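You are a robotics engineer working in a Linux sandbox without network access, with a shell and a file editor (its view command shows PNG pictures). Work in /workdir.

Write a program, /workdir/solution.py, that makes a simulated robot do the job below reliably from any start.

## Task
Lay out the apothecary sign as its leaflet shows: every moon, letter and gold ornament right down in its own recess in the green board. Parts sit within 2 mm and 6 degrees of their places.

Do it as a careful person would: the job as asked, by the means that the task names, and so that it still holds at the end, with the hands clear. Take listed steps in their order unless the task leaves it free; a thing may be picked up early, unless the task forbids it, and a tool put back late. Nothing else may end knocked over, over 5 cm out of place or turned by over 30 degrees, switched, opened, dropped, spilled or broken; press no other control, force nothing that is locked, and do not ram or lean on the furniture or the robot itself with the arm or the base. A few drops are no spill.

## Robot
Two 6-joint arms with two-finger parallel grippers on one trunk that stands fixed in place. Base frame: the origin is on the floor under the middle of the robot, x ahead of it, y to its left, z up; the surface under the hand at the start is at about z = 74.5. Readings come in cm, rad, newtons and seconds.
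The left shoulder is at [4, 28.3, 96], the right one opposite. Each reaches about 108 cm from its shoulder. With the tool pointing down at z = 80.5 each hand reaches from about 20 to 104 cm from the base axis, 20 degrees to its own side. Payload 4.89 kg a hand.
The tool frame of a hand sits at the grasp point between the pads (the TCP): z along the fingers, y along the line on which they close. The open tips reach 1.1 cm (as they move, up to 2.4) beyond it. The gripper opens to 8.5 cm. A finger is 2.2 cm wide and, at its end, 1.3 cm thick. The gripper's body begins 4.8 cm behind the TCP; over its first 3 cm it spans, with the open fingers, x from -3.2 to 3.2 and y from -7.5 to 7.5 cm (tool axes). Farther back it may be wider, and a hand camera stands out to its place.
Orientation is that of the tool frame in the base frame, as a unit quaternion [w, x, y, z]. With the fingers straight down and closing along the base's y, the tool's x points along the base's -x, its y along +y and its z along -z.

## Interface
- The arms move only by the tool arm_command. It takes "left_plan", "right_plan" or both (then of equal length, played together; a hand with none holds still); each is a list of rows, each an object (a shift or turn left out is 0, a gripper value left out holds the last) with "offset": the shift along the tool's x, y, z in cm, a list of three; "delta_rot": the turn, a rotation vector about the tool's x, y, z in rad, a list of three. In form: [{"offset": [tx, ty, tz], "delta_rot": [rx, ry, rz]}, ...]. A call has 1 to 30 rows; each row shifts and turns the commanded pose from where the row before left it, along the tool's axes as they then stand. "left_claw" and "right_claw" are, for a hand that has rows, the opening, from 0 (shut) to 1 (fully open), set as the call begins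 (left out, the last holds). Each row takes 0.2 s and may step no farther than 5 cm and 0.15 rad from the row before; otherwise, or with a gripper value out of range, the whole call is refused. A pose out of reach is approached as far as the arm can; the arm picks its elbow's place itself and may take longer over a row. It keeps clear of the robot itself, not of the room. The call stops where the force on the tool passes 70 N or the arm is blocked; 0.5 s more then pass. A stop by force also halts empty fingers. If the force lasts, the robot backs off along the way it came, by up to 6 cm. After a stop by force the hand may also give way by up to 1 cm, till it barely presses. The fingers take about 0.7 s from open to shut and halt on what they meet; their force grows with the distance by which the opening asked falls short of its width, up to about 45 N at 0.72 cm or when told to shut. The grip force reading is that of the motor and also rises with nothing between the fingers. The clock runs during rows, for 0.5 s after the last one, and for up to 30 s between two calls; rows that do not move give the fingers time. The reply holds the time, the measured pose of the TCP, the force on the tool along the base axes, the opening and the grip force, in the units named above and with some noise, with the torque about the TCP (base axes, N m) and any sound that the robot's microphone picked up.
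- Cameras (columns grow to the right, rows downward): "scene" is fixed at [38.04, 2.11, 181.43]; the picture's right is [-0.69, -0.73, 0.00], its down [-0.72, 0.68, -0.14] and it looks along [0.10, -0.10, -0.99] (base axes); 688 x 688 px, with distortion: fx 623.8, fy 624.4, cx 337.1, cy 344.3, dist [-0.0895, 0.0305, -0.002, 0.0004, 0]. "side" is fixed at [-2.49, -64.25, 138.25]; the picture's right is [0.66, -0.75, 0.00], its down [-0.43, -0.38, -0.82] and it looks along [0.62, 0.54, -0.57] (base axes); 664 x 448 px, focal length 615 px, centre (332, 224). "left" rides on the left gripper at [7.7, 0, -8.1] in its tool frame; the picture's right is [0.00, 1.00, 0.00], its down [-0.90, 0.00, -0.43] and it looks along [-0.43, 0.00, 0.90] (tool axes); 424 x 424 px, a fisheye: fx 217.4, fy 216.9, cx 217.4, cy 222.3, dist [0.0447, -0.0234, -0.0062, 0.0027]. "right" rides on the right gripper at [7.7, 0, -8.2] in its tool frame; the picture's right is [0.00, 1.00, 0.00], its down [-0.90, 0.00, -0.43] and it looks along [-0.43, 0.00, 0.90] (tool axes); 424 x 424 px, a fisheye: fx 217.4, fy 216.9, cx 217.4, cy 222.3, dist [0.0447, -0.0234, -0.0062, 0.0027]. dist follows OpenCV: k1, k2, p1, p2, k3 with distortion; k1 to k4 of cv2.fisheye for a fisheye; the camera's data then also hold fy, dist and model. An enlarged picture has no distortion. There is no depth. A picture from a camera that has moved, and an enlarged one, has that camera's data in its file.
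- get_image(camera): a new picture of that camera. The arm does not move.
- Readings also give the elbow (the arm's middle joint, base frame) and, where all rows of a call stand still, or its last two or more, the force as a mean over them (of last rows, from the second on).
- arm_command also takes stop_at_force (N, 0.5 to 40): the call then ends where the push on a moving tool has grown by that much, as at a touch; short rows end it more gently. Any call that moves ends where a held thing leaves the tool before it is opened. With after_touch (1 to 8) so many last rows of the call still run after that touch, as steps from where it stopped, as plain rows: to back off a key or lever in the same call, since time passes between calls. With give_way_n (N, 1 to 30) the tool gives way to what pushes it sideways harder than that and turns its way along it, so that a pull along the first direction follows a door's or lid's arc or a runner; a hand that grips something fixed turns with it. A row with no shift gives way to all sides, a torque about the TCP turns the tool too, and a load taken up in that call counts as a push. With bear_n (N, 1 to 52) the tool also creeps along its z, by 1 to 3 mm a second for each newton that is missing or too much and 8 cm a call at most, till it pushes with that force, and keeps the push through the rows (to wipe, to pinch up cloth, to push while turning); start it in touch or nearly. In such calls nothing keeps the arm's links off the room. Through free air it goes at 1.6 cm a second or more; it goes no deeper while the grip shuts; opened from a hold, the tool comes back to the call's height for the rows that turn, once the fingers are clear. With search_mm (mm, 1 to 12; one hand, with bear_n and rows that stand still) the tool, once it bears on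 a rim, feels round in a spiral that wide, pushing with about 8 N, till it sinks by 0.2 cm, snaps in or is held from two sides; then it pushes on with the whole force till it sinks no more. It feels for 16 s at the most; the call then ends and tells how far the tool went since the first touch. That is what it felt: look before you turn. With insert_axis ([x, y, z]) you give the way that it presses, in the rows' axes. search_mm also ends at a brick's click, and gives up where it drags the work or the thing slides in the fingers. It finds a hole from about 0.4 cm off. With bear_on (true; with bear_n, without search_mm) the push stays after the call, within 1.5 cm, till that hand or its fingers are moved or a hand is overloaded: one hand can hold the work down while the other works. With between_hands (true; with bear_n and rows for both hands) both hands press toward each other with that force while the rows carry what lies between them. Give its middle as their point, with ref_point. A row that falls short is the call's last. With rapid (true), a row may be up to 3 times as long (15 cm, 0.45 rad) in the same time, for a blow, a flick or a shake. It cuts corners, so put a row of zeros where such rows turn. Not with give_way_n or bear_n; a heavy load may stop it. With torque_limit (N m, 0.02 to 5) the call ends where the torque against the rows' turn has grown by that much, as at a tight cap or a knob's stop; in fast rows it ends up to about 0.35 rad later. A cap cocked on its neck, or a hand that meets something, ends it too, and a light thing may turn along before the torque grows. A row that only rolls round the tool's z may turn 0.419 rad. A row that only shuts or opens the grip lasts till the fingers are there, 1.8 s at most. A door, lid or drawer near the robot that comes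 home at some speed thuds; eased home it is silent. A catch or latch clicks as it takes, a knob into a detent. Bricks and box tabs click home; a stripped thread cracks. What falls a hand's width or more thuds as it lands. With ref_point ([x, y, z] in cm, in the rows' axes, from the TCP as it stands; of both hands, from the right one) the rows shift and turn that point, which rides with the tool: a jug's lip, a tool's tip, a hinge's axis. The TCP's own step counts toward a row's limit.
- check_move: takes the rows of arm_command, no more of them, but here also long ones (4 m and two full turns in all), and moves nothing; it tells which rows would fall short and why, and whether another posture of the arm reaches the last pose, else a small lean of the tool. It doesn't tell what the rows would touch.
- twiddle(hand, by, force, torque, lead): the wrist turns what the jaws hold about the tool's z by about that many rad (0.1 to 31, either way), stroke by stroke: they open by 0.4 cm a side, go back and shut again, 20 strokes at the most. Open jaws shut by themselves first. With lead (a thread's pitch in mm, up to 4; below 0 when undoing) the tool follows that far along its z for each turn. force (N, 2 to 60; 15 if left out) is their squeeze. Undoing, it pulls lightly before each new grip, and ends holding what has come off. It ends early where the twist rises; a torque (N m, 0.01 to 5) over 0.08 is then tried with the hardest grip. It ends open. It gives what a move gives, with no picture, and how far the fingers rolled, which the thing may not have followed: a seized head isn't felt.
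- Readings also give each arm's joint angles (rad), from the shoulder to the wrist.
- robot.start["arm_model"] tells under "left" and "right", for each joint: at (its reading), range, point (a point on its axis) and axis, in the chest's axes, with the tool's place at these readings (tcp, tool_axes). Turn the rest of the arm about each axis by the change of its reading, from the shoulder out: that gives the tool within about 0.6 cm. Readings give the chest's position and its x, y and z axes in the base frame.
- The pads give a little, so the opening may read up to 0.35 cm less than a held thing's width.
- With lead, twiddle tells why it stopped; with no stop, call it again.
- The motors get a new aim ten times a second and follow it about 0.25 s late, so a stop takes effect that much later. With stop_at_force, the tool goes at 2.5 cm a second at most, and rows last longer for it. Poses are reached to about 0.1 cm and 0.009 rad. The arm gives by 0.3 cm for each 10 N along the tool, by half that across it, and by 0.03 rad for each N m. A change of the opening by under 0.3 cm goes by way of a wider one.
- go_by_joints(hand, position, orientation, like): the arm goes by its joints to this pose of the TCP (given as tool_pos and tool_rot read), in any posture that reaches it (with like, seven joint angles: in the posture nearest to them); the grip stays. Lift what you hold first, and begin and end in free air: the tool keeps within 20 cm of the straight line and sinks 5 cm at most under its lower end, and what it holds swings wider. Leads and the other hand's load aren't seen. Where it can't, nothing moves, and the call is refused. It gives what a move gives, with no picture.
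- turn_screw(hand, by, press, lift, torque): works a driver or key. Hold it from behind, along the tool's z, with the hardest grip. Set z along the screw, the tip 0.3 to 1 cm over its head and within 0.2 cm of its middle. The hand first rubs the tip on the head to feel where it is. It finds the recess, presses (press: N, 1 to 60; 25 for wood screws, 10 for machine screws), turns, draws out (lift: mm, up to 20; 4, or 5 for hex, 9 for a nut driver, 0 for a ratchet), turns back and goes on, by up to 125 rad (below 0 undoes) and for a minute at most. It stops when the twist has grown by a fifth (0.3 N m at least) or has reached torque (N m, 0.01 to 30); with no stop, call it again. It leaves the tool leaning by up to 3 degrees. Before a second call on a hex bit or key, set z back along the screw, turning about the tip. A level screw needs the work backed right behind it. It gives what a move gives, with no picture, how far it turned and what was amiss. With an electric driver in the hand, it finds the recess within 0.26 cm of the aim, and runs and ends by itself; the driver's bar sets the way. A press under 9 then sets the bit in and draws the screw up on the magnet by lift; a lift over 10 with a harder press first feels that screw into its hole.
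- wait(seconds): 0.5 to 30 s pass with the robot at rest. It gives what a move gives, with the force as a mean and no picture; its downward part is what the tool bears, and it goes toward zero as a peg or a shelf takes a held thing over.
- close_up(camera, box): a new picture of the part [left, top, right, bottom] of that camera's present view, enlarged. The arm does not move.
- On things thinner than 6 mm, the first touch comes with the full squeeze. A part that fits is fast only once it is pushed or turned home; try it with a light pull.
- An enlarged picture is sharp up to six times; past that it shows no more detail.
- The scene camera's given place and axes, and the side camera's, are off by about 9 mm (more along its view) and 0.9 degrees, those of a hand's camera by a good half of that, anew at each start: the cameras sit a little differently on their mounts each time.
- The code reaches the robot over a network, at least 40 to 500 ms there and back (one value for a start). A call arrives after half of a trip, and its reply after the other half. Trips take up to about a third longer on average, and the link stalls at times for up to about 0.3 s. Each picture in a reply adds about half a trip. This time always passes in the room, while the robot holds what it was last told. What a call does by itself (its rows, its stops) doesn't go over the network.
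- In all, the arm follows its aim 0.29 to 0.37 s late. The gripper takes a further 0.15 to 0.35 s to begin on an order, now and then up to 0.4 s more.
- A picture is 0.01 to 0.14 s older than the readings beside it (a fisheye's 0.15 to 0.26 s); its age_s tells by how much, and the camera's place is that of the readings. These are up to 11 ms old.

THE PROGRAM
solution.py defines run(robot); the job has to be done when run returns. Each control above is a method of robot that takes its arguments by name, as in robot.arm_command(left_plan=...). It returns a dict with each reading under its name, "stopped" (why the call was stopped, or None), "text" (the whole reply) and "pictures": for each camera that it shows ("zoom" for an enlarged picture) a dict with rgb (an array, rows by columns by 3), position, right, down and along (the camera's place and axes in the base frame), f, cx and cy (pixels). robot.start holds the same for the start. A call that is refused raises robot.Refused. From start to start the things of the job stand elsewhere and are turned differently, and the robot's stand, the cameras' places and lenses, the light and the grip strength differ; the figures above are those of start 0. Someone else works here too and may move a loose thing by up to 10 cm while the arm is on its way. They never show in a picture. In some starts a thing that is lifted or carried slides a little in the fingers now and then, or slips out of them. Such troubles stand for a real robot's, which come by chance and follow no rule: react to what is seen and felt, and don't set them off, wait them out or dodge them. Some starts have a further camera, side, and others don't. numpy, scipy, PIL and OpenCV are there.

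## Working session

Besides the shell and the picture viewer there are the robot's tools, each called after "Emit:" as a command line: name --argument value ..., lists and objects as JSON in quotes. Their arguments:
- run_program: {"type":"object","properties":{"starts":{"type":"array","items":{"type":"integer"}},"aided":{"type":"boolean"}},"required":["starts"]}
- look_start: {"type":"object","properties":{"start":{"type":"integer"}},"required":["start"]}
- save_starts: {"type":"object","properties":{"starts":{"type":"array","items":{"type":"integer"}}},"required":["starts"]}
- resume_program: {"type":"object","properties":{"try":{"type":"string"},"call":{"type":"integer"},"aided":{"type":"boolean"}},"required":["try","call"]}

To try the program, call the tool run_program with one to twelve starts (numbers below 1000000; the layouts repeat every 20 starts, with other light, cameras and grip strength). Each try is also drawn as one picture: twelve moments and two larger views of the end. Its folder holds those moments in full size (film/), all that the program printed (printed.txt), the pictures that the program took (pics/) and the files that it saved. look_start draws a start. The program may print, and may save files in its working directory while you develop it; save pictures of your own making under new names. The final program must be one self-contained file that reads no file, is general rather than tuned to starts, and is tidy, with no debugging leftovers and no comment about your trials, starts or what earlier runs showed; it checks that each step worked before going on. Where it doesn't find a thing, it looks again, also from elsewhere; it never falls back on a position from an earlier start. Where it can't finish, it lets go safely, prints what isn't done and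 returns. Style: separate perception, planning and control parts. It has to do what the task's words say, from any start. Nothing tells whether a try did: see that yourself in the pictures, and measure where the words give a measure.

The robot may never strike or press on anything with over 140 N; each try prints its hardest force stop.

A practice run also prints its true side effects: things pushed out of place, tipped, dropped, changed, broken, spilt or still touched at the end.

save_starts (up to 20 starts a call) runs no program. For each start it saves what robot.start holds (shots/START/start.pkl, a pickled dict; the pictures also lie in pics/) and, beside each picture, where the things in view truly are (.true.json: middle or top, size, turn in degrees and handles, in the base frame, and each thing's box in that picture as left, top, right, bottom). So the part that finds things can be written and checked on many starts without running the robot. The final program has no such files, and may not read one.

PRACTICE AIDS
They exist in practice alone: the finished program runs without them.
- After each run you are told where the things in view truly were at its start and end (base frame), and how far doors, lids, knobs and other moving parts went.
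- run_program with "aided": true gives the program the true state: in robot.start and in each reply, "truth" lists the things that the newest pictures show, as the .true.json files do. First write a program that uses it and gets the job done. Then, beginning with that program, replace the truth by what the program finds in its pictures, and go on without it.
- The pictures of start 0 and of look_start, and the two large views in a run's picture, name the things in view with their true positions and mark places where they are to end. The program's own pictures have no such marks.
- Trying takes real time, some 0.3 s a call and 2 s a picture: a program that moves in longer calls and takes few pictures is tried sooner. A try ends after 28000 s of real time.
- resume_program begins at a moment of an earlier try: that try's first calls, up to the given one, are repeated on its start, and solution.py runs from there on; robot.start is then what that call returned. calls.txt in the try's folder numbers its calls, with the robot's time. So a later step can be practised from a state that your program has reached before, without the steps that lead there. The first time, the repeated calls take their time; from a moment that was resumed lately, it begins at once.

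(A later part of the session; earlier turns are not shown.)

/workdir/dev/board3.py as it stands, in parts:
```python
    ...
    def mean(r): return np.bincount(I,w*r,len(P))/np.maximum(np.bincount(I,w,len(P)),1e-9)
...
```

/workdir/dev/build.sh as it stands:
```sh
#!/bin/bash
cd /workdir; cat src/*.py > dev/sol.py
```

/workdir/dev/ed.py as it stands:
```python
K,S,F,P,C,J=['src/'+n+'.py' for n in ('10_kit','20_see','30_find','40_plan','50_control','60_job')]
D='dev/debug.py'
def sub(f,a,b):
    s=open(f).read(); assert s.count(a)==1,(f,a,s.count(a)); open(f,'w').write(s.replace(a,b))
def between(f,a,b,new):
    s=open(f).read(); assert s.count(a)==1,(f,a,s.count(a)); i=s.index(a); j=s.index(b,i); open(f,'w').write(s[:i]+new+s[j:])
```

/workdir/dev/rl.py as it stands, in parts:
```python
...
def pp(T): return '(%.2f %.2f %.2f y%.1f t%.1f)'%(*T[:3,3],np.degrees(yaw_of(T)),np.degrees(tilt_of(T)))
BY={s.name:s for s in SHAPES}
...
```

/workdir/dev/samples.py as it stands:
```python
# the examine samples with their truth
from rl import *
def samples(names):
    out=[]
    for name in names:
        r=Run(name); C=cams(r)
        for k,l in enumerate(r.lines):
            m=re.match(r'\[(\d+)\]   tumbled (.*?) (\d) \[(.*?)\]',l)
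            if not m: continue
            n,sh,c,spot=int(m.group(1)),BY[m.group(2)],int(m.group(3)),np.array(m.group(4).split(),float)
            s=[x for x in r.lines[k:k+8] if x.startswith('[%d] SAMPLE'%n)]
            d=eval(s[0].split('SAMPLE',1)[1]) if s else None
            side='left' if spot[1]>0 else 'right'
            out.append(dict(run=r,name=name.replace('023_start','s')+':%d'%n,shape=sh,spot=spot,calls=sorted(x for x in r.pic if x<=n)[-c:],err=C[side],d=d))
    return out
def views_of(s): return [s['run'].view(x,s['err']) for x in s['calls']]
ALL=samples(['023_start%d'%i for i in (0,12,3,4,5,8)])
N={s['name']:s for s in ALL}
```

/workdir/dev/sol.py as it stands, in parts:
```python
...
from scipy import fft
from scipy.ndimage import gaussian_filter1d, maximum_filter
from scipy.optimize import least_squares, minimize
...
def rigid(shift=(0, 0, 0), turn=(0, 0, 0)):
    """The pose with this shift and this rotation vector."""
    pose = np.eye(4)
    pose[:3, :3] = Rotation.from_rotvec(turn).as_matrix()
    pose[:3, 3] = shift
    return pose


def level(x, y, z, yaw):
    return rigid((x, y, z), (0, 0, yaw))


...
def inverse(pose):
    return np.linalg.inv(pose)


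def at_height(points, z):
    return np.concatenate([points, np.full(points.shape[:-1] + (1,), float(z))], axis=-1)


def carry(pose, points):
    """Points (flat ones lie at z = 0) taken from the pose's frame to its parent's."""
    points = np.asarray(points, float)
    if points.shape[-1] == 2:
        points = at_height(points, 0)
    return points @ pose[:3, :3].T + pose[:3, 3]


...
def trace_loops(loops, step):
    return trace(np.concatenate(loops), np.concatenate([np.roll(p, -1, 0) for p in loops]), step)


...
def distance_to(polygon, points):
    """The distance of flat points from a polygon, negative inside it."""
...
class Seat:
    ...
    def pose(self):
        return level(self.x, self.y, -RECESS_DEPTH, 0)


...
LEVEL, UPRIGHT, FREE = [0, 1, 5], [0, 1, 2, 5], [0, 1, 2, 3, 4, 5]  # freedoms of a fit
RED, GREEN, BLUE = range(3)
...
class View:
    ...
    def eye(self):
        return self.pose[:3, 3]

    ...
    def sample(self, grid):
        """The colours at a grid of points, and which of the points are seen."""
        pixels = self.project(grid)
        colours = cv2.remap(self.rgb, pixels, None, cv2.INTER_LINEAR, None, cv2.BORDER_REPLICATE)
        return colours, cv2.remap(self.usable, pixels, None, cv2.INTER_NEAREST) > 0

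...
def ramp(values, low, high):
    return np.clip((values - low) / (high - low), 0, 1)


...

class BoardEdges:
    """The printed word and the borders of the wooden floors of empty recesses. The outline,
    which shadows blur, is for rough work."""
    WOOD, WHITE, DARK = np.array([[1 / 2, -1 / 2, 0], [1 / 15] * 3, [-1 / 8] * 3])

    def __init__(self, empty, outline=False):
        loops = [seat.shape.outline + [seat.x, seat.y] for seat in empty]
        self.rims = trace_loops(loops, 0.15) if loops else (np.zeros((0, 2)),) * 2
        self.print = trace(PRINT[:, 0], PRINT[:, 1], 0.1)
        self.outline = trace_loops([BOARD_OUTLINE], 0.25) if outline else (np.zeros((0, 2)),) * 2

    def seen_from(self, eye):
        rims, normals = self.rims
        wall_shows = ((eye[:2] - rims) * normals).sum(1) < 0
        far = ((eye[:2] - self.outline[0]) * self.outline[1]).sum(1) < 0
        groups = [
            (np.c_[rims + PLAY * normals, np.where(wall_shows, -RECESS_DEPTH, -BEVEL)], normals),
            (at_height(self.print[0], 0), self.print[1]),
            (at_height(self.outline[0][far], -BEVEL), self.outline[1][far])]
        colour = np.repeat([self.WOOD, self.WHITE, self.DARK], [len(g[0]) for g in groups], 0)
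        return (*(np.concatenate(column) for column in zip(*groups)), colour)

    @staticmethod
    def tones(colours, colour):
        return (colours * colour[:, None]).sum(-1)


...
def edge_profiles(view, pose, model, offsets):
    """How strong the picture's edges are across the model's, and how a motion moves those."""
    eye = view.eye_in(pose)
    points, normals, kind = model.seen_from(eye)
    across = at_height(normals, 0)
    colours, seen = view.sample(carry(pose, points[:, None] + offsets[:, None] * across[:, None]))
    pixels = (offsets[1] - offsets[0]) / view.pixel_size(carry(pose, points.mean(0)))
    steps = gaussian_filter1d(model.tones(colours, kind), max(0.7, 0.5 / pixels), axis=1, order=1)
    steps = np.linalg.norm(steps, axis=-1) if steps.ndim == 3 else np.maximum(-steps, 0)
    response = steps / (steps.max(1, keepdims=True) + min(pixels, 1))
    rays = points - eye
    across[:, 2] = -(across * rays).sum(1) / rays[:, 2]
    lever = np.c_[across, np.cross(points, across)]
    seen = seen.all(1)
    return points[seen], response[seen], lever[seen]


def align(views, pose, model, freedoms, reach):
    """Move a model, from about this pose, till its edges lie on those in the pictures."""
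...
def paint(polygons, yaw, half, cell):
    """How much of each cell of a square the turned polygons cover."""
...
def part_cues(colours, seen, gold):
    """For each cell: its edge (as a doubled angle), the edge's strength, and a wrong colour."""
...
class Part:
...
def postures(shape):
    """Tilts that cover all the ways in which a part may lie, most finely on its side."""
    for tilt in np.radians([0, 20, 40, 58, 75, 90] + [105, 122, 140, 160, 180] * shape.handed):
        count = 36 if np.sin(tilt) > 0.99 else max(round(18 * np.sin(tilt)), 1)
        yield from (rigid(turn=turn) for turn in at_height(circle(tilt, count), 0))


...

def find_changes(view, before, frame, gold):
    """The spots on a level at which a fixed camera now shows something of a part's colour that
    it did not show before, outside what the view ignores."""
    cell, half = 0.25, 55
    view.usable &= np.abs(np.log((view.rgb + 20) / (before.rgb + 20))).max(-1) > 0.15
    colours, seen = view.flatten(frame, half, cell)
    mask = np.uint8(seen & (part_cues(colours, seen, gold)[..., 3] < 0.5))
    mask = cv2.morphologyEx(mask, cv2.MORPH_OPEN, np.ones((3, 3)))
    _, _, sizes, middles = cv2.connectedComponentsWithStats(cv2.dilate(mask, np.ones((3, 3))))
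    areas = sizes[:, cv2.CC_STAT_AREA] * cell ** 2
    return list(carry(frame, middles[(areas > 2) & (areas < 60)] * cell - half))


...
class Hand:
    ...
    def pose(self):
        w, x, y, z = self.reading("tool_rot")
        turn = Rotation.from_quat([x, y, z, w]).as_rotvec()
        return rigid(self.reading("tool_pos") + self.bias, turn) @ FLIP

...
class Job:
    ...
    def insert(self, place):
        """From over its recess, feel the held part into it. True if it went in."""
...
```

```bash
cd /workdir; python3 - <<'EOF'
import sys; sys.path.insert(0,'dev')
from ed import *
sub(S,"    across = at_height(normals, 0)\n    colours, seen","    across = carry(np.eye(4), normals)\n    colours, seen")
sub(S,"    across[:, 2] = -(across * rays).sum(1) / rays[:, 2]","    across[:, 2] -= (across * rays).sum(1) / rays[:, 2]")
EOF
dev/build.sh; cat > dev/lit.py <<'EOF'
from samples import *
@lru_cache(None)
def skin(shape, step=0.25):
    rim, outward = trace_loops([shape.outline], step)
    face = (np.argwhere(paint([shape.outline] + shape.holes, 0, shape.radius, step) > 0.5)[:, ::-1]
            - round(shape.radius / step)) * step
    layers = [(rim, z, at_height(outward, 0)) for z in np.arange(step / 2, shape.height, step)]
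    layers += [(face, z, at_height(0 * face, up)) for z, up in ((0, -1), (shape.height, 1))]
    return (np.concatenate([at_height(p, z) for p, z, _ in layers]),
            np.concatenate([n for _, _, n in layers]))

class PaleEdges:
    def __init__(self, shape, up):
        self.shape, self.up = shape, up
        self.rim, self.outward = trace_loops([shape.outline], 0.06)
    def seen_from(self, eye):
        h=self.shape.height
        rim, outward = self.rim, at_height(self.outward, 0)
        facing = ((eye[:2] - rim) * self.outward).sum(1)/np.linalg.norm(eye)
        wall = (facing > 0.1) & (outward @ self.up > 0.35)
        groups=[]
        for z, side in ((0, -1), (h, 1)):
            face = side * self.up[2] > 0.35 and side*(eye[2]-z) > 0.1*np.linalg.norm(eye)
            use = wall != face
            away = outward[use] if face else np.tile([0,0,side],(use.sum(),1))
            groups.append((at_height(rim[use], z-side*.03), np.cross(outward[use],[0,0,1]), away))
        turn = (facing * np.roll(facing, 1) < 0) & (outward @ self.up > -0.2)
        for z in np.arange(0.15,h-.1,0.06):
            groups.append((at_height(rim[turn], z), np.tile([0,0,1.],(turn.sum(),1)), outward[turn]))
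        points, along, away = (np.concatenate(c) for c in zip(*groups))
        across = np.cross(along, points - eye)
        across *= (np.sign((across*away).sum(1))/np.linalg.norm(across,axis=1))[:,None]
        return points, across, None
    @staticmethod
    def tones(colours, _):
        return colours[..., BLUE] / (0.03 * colours.mean((1, 2))[:,None] + 0.9)

CELL=0.12
def volume(views, spot, half=36):
    marks = np.arange(-half, half + 1) * CELL
    grid = np.stack(np.meshgrid(marks, marks, marks[half-20:half+21], indexing="ij"), -1) + spot
    out=[]
    for view in views:
        colours,seen=view.sample(grid.reshape(len(marks), -1, 3))
        out.append((1 - part_cues(colours, seen, False)[..., 3]).reshape(grid.shape[:3]))
    return np.array(out),grid

def fit_lit(views, shape, spot, others=(), BIAS=0.65,seed=0):
    vols,grid=volume(views,spot)
    vol=vols.mean(0)
    for o in others:
        if np.linalg.norm(o.pose[:2,3]-spot[:2])<10:
            g=grid[vol>0.5]; q=carry(inverse(o.pose),g)
            inside=(distance_to(o.shape.outline,q[:,:2])<0.1)&(q[:,2]<o.shape.top+.3)
            v=vol[vol>0.5]; v[inside]=0.3; vol[vol>0.5]=v
    vol[[0,-1]]=0; vol[:,[0,-1]]=0; vol[:,:,[0,-1]]=0
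    points,normals=skin(shape); points=points-shape.centre
    rng=np.random.default_rng(seed); corner=grid[0,0,0]; top=np.array(vol.shape)-1
    def rate(turns,places):
        M=turns.as_matrix().astype(np.float32)
        w=ramp(M[:,2]@normals.T,0.45,0.85)
        idx=np.clip(np.round((points@M.transpose(0,2,1)+(places-corner)[:,None])/CELL).astype(int),0,top)
        v=vol[idx[...,0],idx[...,1],idx[...,2]]
        return (w*(v-BIAS)).sum(1)*0.0625,(w*v).sum(1)/(w.sum(1)+1e-6),w.sum(1)*.0625
    seeds=grid[(vol>0.8)&(np.linalg.norm(grid-spot,axis=-1)<2.5)]
    if not len(seeds): return []
    n=8000
    turns=Rotation.random(n,rng); places=seeds[rng.integers(len(seeds),size=n)]+rng.normal(0,.3,(n,3))-[0,0,.5]
    sc=rate(turns,places)[0]
    for k,(keep,size) in enumerate(zip(np.geomspace(1000,KEEP,60).astype(int),np.geomspace(.3,.04,60))):
        o=np.argsort(-sc)[:keep]; turns,places,sc=turns[o],places[o],sc[o]
        t2=Rotation.from_rotvec(rng.normal(0,size*.6,(keep,3)))*turns; p2=places+rng.normal(0,size*.6,(keep,3))
        s2=rate(t2,p2)[0]; b=s2>sc
        turns=Rotation.from_quat(np.where(b[:,None],t2.as_quat(),turns.as_quat())); places[b]=p2[b]; sc[b]=s2[b]
    out=[]
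    for i in np.argsort(-sc):
        T=rigid(places[i],turns[i].as_rotvec())@rigid(-shape.centre)
        for reach in (.5,.25):
            f=align(views,T,PaleEdges(shape,T[2,:3]),FREE,reach); T=f.pose
        r=rate(Rotation.from_matrix(T[None,:3,:3]),carry(T,shape.centre)[None])
        out.append((T,f.quality,r[0][0],r[1][0],len(f.points),sc[i]))
    return sorted(out,key=lambda o:-o[1]*o[3])
KEEP=16
def others_of(s):
    return [Part(BY[n],np.array(p)) for n,p in s['d']['others']] if s['d'] else []
def desc(sh,T):
    z=carry(T,sh.body)[:,2]
    return '%s z %.1f-%.1f'%(pp(T@rigid((0,0,.65))),z.min(),z.max())
HARD='s0:107 s0:154 s12:134 s12:156 s12:204 s3:108 s3:133 s3:158 s3:189 s4:107 s4:129 s4:156 s4:285 s5:136 s5:158 s5:175 s5:245 s8:108 s8:133'.split()
if __name__=='__main__':
  for s in ([N[n] for n in sys.argv[1:] or HARD]):
    v=views_of(s); t0=time.time(); r=fit_lit(v,s['shape'],s['spot'],others_of(s)); t=s['d'] and s['d']['truth']
    print(s['name'],s['shape'].name,t and (t['centre'],t['yaw'],t['tilt'],t['foot_top_z']),'%.0fs'%(time.time()-t0))
    last=None;k=0
    for T,q,a,b,c,sc in r:
        if last is not None and abs(last-q)<.02: continue
        last=q;k+=1
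        if k<4: print('     ',desc(s['shape'],T),'q %.2f sc %.2f(%.2f) pr %.2f n %d'%(q,a,sc,b,c), 'ERR %.2f'%np.linalg.norm(carry(T,[0,0,.65])-t['centre']) if t else '')
EOF
timeout 570 python3 dev/lit.py
```

```text
s0:107 thin crescent ([63.0, -16.6, 76.3], 42.0, 0, [75.6, 76.9]) 6s
      (62.93 -16.60 76.21 y41.8 t1.0) z 75.6-76.9 q 0.65 sc 0.69(0.72) pr 0.88 n 1122 ERR 0.11
      (62.67 -16.96 76.79 y47.7 t110.7) z 76.0-77.7 q 0.32 sc 0.41(0.79) pr 0.74 n 880 ERR 0.69
      (62.42 -16.62 77.10 y33.9 t135.5) z 76.2-78.1 q 0.29 sc -0.25(0.77) pr 0.60 n 1104 ERR 0.99
s0:154 crescent ([57.8, -9.4, 76.4], -124.0, 90, [75.6, 77.2]) 5s
      (57.83 -9.45 76.40 y148.5 t93.8) z 75.5-77.3 q 0.78 sc 1.83(1.84) pr 0.99 n 988 ERR 0.06
s12:134 thin crescent ([60.3, 2.0, 76.2], 178.0, 90, [75.6, 76.8]) 5s
      (60.34 2.05 76.17 y100.5 t93.7) z 75.5-76.8 q 0.70 sc 1.62(1.62) pr 1.00 n 924 ERR 0.07
s12:156 thin crescent None 5s
      (60.20 1.80 76.17 y93.2 t94.1) z 75.5-76.8 q 0.66 sc 1.63(1.61) pr 1.00 n 926 
s12:204 crescent ([67.0, 11.2, 76.3], -138.0, 116, [74.8, 77.9]) 8s
      (66.95 11.25 76.32 y-136.9 t114.5) z 75.2-77.8 q 0.53 sc 1.58(1.62) pr 0.99 n 1064 ERR 0.07
s3:108 thin crescent ([52.1, -8.4, 76.2], 151.0, 0, [75.6, 76.9]) 6s
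      (52.14 -8.47 76.23 y150.5 t0.6) z 75.6-76.9 q 0.77 sc 0.68(0.78) pr 0.87 n 1086 ERR 0.09
      (52.07 -8.11 76.82 y166.2 t132.2) z 75.4-77.8 q 0.35 sc 0.04(0.77) pr 0.66 n 923 ERR 0.68
      (51.85 -8.33 76.73 y133.5 t58.2) z 75.5-77.6 q 0.26 sc 0.41(0.75) pr 0.75 n 961 ERR 0.59
s3:133 crescent ([57.4, -2.3, 76.3], 77.0, 180, [75.6, 76.9]) 6s
      (57.48 -2.34 76.21 y77.1 t0.2) z 75.6-76.9 q 0.77 sc 1.13(1.15) pr 0.92 n 1230 ERR 0.13
      (57.32 -2.50 76.43 y75.6 t78.5) z 75.5-77.4 q 0.41 sc 0.85(1.07) pr 0.81 n 988 ERR 0.25
s3:158 thick crescent ([54.4, 0.8, 76.6], -142.0, 90, [75.6, 77.5]) 8s
      (54.49 0.82 76.50 y-46.2 t92.2) z 75.5-77.5 q 0.70 sc 1.52(1.55) pr 0.97 n 1038 ERR 0.14
s3:189 thick crescent None 9s
      (49.98 28.10 75.37 y-16.1 t93.3) z 74.0-76.4 q 0.64 sc 1.04(1.28) pr 0.87 n 960 
s4:107 thin crescent ([59.1, 1.3, 76.2], -139.0, 90, [75.6, 76.8]) 8s
      (59.19 1.27 76.09 y141.5 t92.8) z 75.5-76.7 q 0.76 sc 1.62(1.64) pr 1.00 n 904 ERR 0.15
s4:129 thin crescent None 6s
      (59.21 0.95 76.11 y154.7 t92.9) z 75.5-76.8 q 0.76 sc 1.63(1.61) pr 1.00 n 904 
s4:156 crescent ([60.4, 2.7, 76.1], -150.0, 136, [74.8, 77.5]) 6s
      (60.43 2.68 76.13 y-150.0 t136.3) z 75.1-77.5 q 0.60 sc 0.49(1.50) pr 0.74 n 1112 ERR 0.05
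      (60.45 2.65 76.14 y-149.2 t43.4) z 75.1-77.4 q 0.58 sc 0.32(1.51) pr 0.71 n 1112 ERR 0.08
      (60.68 2.90 75.82 y-129.3 t139.6) z 74.8-76.9 q 0.32 sc -0.11(1.53) pr 0.63 n 1152 ERR 0.45
s4:285 thick crescent ([55.9, 9.6, 76.5], -30.0, 65, [75.3, 77.8]) 7s
      (55.79 9.71 76.04 y-36.2 t159.3) z 75.0-77.0 q 0.34 sc 1.72(1.88) pr 0.92 n 1236 ERR 0.48
      (55.68 9.72 76.01 y-32.0 t27.3) z 74.7-77.1 q 0.30 sc 1.88(1.85) pr 0.95 n 1200 ERR 0.55
s5:136 thin crescent ([59.0, -5.2, 76.2], -91.0, 44, [75.0, 77.3]) 5s
      (59.04 -5.11 76.26 y-90.8 t138.8) z 75.1-77.2 q 0.57 sc 0.51(1.29) pr 0.78 n 967 ERR 0.11
      (59.05 -5.14 75.87 y-135.8 t101.7) z 74.6-76.7 q 0.42 sc 1.27(1.29) pr 0.97 n 846 ERR 0.34
      (58.89 -5.17 75.92 y-124.8 t78.2) z 74.8-76.7 q 0.40 sc 1.22(1.33) pr 0.94 n 866 ERR 0.30
s5:158 thin crescent None 7s
      (58.84 -5.10 75.94 y-147.1 t92.5) z 75.1-76.6 q 0.71 sc 1.44(1.45) pr 0.97 n 908 
      (58.84 -5.10 75.94 y-146.6 t87.4) z 75.1-76.6 q 0.69 sc 1.46(1.47) pr 0.98 n 910 
s5:175 thin crescent None 6s
      (58.87 -5.10 75.94 y-142.8 t93.5) z 75.0-76.6 q 0.72 sc 1.41(1.50) pr 0.97 n 908 
      (58.88 -5.10 75.94 y-143.5 t86.4) z 75.0-76.6 q 0.69 sc 1.41(1.46) pr 0.97 n 910 
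s5:245 crescent ([67.7, 8.2, 76.4], -170.0, 87, [75.3, 77.5]) 7s
      (67.71 8.35 76.43 y169.1 t89.8) z 75.6-77.5 q 0.79 sc 1.82(1.85) pr 0.99 n 972 ERR 0.16
s8:108 thin crescent ([47.9, 31.8, 75.1], 104.0, 90, [74.5, 75.7]) 6s
      (47.92 31.82 75.07 y-16.9 t87.9) z 74.4-75.7 q 0.72 sc 1.00(1.17) pr 0.87 n 922 ERR 0.04
s8:133 crescent ([56.0, -6.2, 76.2], 161.0, 180, [75.6, 76.9]) 6s
      (56.03 -6.22 76.25 y160.2 t179.8) z 75.6-76.9 q 0.75 sc 1.28(1.24) pr 0.95 n 1230 ERR 0.06
```

```bash
cd /workdir; cp -r src /tmp/src_v5; mkdir -p backup; cp -r src backup/src_v5; python3 - <<'EOF'
import sys; sys.path.insert(0,'dev')
from ed import *
sub(K,"from scipy.ndimage import gaussian_filter1d, maximum_filter","from scipy.ndimage import gaussian_filter1d, map_coordinates, maximum_filter")
sub(S,'''class BoardEdges:
''','''class PaleEdges:
    """The borders of the surfaces of a plain part that face up. These are pale however it
    lies, while the steep ones of a moon mirror the ground."""

    def __init__(self, shape, pose):
        self.height, self.up = shape.height, pose[2, :3]
        self.rim, outward = trace_loops([shape.outline], 0.06)
        self.outward = at_height(outward, 0)

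    def seen_from(self, eye):
        rim, outward, axis = self.rim, self.outward, np.array([0, 0, 1])
        facing = ((eye - at_height(rim, 0)) * outward).sum(1) / np.linalg.norm(eye)
        wall = (facing > 0.1) & (outward @ self.up > 0.35)
        edges = []  # points, the edge's direction and the way out of the pale surface
        for z, side in ((0.03, -1), (self.height - 0.03, 1)):
            face = side * self.up[2] > 0.35 and side * (eye[2] - z) > 0.1 * np.linalg.norm(eye)
            use = wall != face
            edges.append(np.broadcast_arrays(at_height(rim[use], z), np.cross(outward[use], axis),
                                             outward[use] if face else side * axis))
        ends = (facing * np.roll(facing, 1) < 0) & (outward @ self.up > -0.2)
        edges += [np.broadcast_arrays(at_height(rim[ends], z), axis, outward[ends])
                  for z in np.arange(0.15, self.height - 0.1, 0.06)]
        points, along, away = (np.concatenate(column) for column in zip(*edges))
        across = np.cross(along, points - eye)
        across *= (np.sign((across * away).sum(1)) / np.linalg.norm(across, axis=1))[:, None]
        return points, across, None

    @staticmethod
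    def tones(colours, _):
        return colours[..., BLUE] / (0.03 * colours.mean((1, 2))[:, None] + 0.9)


class BoardEdges:
''')
sub(F,'''def find_changes(''','''@lru_cache(None)
def skin(shape, step=0.25):
    """Evenly spread points on a part's wall and faces, and their normals."""
    rim, outward = trace_loops([shape.outline], step)
    cover = paint([shape.outline] + shape.holes, 0, shape.radius, step)
    face = step * (np.argwhere(cover.T > 0.5) - len(cover) // 2)
    layers = [(at_height(rim, z), at_height(outward, 0))
              for z in np.arange(step / 2, shape.height, step)]
    layers += [(at_height(face, z), at_height(0 * face, side))
               for z, side in ((0, -1), (shape.height, 1))]
    return tuple(np.concatenate(column) for column in zip(*layers))


class Pallor:
    """In what share of the views each point of the space about a spot is pale. The space that
    other parts take counts as dark."""
    CELL, HALF = 0.12, np.array([36, 36, 20])

    def __init__(self, views, spot, others):
        self.corner = spot - self.CELL * self.HALF
        grid = self.corner + self.CELL * np.moveaxis(np.indices(2 * self.HALF + 1), 0, -1)
        cues = [part_cues(*view.sample(grid.reshape(len(grid), -1, 3)), False) for view in views]
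        self.shares = 1 - np.mean([cue[..., 3] for cue in cues], 0).reshape(grid.shape[:3])
        for other in others:
            points = carry(inverse(other.pose), grid)
            near = (self.shares > 0.5) & (np.linalg.norm(points, axis=-1) < other.shape.radius + 2)
            self.shares[near] *= ((distance_to(other.shape.outline, points[near][:, :2]) > 0.1)
                                  | (points[near][:, 2] > other.shape.top + 0.3))
        self.pale = grid[(self.shares > 0.8) & (np.linalg.norm(grid - spot, axis=-1) < 2.5)]

    def best_place(self, shape, posture):
        """Shift and turn a part in this posture so that most of what faces up is in the pale;
        gives the score and the pose."""
        points, normals = skin(shape)
        weights = ramp(normals @ posture[2, :3], 0.45, 0.85)
        posture = rigid(-carry(posture, np.average(points, 0, weights))) @ posture
        points, weights = carry(posture, points[weights > 0]), weights[weights > 0]
        random = np.random.default_rng(0)
        trials = np.c_[random.choice(self.pale, 400), random.uniform(-np.pi, np.pi, 400)]
        for spread in (0.3, 0.2, 0.12, 0.07, 0.04):
            trials += random.normal(0, spread, trials.shape)
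            turns = Rotation.from_euler("z", trials[:, 3:]).as_matrix()
            cells = (turns @ points.T + (trials[:, :3] - self.corner)[..., None]) / self.CELL
            scores = (map_coordinates(self.shares, cells.swapaxes(0, 1), order=1) - 0.65) @ weights
            trials = np.repeat(trials[np.argsort(-scores)[:12]], 16, 0)
        return scores.max(), level(*trials[0]) @ posture


def find_pale(views, shape, spot, others):
    """Readings of a plain part near a spot by the surfaces that it turns up, also if it shows
    no face; from views all round it."""
    pallor, readings = Pallor(views, spot, others), []
    guesses = [pallor.best_place(shape, posture) for posture in postures(shape) if pallor.pale.size]
    for _, pose in sorted(guesses, key=lambda guess: -guess[0])[:len(guesses) // 2]:
        for reach in (0.5, 0.25):
            fit = align(views, pose, PaleEdges(shape, pose), FREE, reach)
            pose = fit.pose
        readings.append(Part(shape, pose, fit.quality, views[-1]))
    return readings


def find_changes(''')
EOF
dev/build.sh; cat > dev/t31.py <<'EOF'
from samples import *
def others_of(s):
    return [Part(BY[n],np.array(p)) for n,p in s['d']['others']] if s['d'] else []
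def desc(sh,T):
    z=carry(T,sh.body)[:,2]
    return '%s z %.1f-%.1f'%(pp(T@rigid((0,0,.65))),z.min(),z.max())
HARD='s0:107 s0:154 s12:134 s12:156 s12:204 s3:108 s3:133 s3:158 s3:189 s4:107 s4:129 s4:156 s4:285 s5:136 s5:158 s5:175 s5:245 s8:108 s8:133'.split()
if __name__=='__main__':
  for s in ([x for x in ALL if x['name'] not in HARD] if sys.argv[1:]==['easy'] else [N[n] for n in sys.argv[1:] or HARD]):
    v=views_of(s); t0=time.time(); r=find_pale(v,s['shape'],s['spot'],others_of(s)); t=s['d'] and s['d']['truth']
    print(s['name'],s['shape'].name,t and (t['centre'],t['yaw'],t['tilt'],t['foot_top_z']),'%.0fs'%(time.time()-t0))
    last=None;k=0
    for i,p in sorted(enumerate(r),key=lambda p:-p[1].likeness):
        T,q=p.pose,p.likeness
        if last is not None and abs(last-q)<.05: continue
        last=q;k+=1
        if k<3: print('     ',desc(s['shape'],T),'q %.2f rank %d/%d'%(q,min(j for j,x in enumerate(r) if abs(x.likeness-q)<.05),len(r)), 'ERR %.2f'%np.linalg.norm(carry(T,[0,0,.65])-t['centre']) if t else '')
EOF
export OMP_NUM_THREADS=1; (timeout 570 python3 dev/t31.py easy > /tmp/e.txt 2>&1 &) ; timeout 570 python3 dev/t31.py; sleep 100; cat /tmp/e.txt
```

```text
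s0:107 thin crescent ([63.0, -16.6, 76.3], 42.0, 0, [75.6, 76.9]) 16s
      (62.93 -16.60 76.21 y41.8 t1.0) z 75.6-76.9 q 0.65 rank 0/43 ERR 0.11
      (62.93 -16.59 76.19 y42.3 t0.9) z 75.5-76.9 q 0.56 rank 12/43 ERR 0.13
s0:154 crescent ([57.8, -9.4, 76.4], -124.0, 90, [75.6, 77.2]) 18s
      (57.83 -9.45 76.40 y148.5 t93.8) z 75.5-77.3 q 0.78 rank 0/43 ERR 0.05
      (58.19 -8.95 75.48 y51.4 t93.3) z 73.3-77.2 q 0.47 rank 28/43 ERR 1.10
s12:134 thin crescent ([60.3, 2.0, 76.2], 178.0, 90, [75.6, 76.8]) 17s
      (60.34 2.05 76.17 y100.3 t93.7) z 75.5-76.8 q 0.71 rank 0/43 ERR 0.07
      (60.16 2.06 76.16 y61.3 t86.9) z 75.5-76.8 q 0.57 rank 37/43 ERR 0.16
s12:156 thin crescent None 15s
      (60.19 1.80 76.17 y92.3 t86.0) z 75.5-76.8 q 0.67 rank 0/43 
      (60.55 1.78 75.43 y-8.4 t92.7) z 73.7-76.7 q 0.46 rank 21/43 
s12:204 crescent ([67.0, 11.2, 76.3], -138.0, 116, [74.8, 77.9]) 18s
      (66.91 11.24 76.31 y-133.0 t68.4) z 75.2-77.8 q 0.53 rank 0/43 ERR 0.10
      (67.26 10.17 75.61 y73.5 t107.4) z 73.7-76.8 q 0.43 rank 10/43 ERR 1.27
s3:108 thin crescent ([52.1, -8.4, 76.2], 151.0, 0, [75.6, 76.9]) 17s
      (52.14 -8.47 76.23 y150.5 t0.6) z 75.6-76.9 q 0.77 rank 0/43 ERR 0.09
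      (52.37 -7.80 76.19 y-155.5 t69.3) z 74.5-77.3 q 0.36 rank 4/43 ERR 0.66
s3:133 crescent ([57.4, -2.3, 76.3], 77.0, 180, [75.6, 76.9]) 15s
      (57.48 -2.34 76.21 y77.1 t0.2) z 75.6-76.9 q 0.77 rank 0/43 ERR 0.13
      (57.32 -2.50 76.43 y74.1 t78.5) z 75.5-77.4 q 0.41 rank 3/43 ERR 0.25
s3:158 thick crescent ([54.4, 0.8, 76.6], -142.0, 90, [75.6, 77.5]) 14s
      (54.02 0.45 76.35 y30.9 t92.9) z 74.5-77.5 q 0.73 rank 0/43 ERR 0.57
      (53.57 0.09 75.69 y32.8 t87.0) z 73.4-77.5 q 0.68 rank 0/43 ERR 1.42
s3:189 thick crescent None 9s
      (49.11 28.05 74.68 y-2.6 t93.9) z 72.4-76.4 q 0.67 rank 0/43 
      (50.18 28.11 75.39 y-69.0 t87.2) z 74.4-76.4 q 0.62 rank 0/43 
s4:107 thin crescent ([59.1, 1.3, 76.2], -139.0, 90, [75.6, 76.8]) 9s
      (59.19 1.27 76.09 y141.5 t92.8) z 75.5-76.7 q 0.76 rank 0/43 ERR 0.15
      (58.47 0.78 76.16 y44.0 t87.7) z 75.5-77.2 q 0.57 rank 20/43 ERR 0.82
s4:129 thin crescent None 9s
      (59.21 0.95 76.11 y154.5 t92.9) z 75.5-76.8 q 0.76 rank 0/43 
      (59.21 0.95 76.11 y155.0 t87.3) z 75.5-76.8 q 0.63 rank 24/43 
s4:156 crescent ([60.4, 2.7, 76.1], -150.0, 136, [74.8, 77.5]) 10s
      (60.43 2.68 76.13 y-150.2 t136.3) z 75.1-77.5 q 0.61 rank 0/43 ERR 0.05
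      (60.46 2.55 75.86 y-142.8 t30.2) z 74.8-77.2 q 0.37 rank 9/43 ERR 0.29
s4:285 thick crescent ([55.9, 9.6, 76.5], -30.0, 65, [75.3, 77.8]) 10s
      (56.01 9.52 76.42 y-27.0 t67.1) z 75.2-77.6 q 0.65 rank 2/43 ERR 0.16
      (55.81 9.22 76.34 y9.3 t68.1) z 74.6-77.6 q 0.58 rank 16/43 ERR 0.42
s5:136 thin crescent ([59.0, -5.2, 76.2], -91.0, 44, [75.0, 77.3]) 9s
      (58.99 -5.12 76.26 y-89.9 t40.9) z 75.1-77.2 q 0.56 rank 8/43 ERR 0.10
      (59.05 -5.14 75.87 y-135.6 t101.7) z 74.6-76.7 q 0.43 rank 0/43 ERR 0.34
s5:158 thin crescent None 9s
      (58.84 -5.10 75.94 y-147.1 t92.5) z 75.1-76.6 q 0.71 rank 0/43 
      (59.28 -4.97 75.80 y-156.5 t92.7) z 74.5-76.6 q 0.64 rank 1/43 
s5:175 thin crescent None 9s
      (58.87 -5.10 75.94 y-142.8 t93.5) z 75.0-76.6 q 0.72 rank 0/43 
      (58.34 -5.27 75.94 y-2.3 t86.3) z 75.0-76.6 q 0.66 rank 1/43 
s5:245 crescent ([67.7, 8.2, 76.4], -170.0, 87, [75.3, 77.5]) 11s
      (67.71 8.35 76.43 y169.1 t89.8) z 75.6-77.5 q 0.79 rank 0/43 ERR 0.16
      (67.82 8.31 75.75 y-11.4 t88.5) z 73.7-77.1 q 0.43 rank 9/43 ERR 0.67
s8:108 thin crescent ([47.9, 31.8, 75.1], 104.0, 90, [74.5, 75.7]) 9s
      (47.92 31.81 75.07 y-6.0 t92.1) z 74.4-75.7 q 0.72 rank 0/43 ERR 0.03
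      (47.89 31.95 75.07 y-58.1 t92.2) z 74.3-75.7 q 0.67 rank 2/43 ERR 0.16
s8:133 crescent ([56.0, -6.2, 76.2], 161.0, 180, [75.6, 76.9]) 10s
      (56.03 -6.22 76.25 y160.2 t0.3) z 75.6-76.9 q 0.75 rank 0/43 ERR 0.06
      (56.43 -5.15 75.67 y-112.4 t85.0) z 73.6-77.0 q 0.41 rank 5/43 ERR 1.26
```

```bash
cd /workdir; sleep 60; cat /tmp/e.txt
```

```text
(no output)
```

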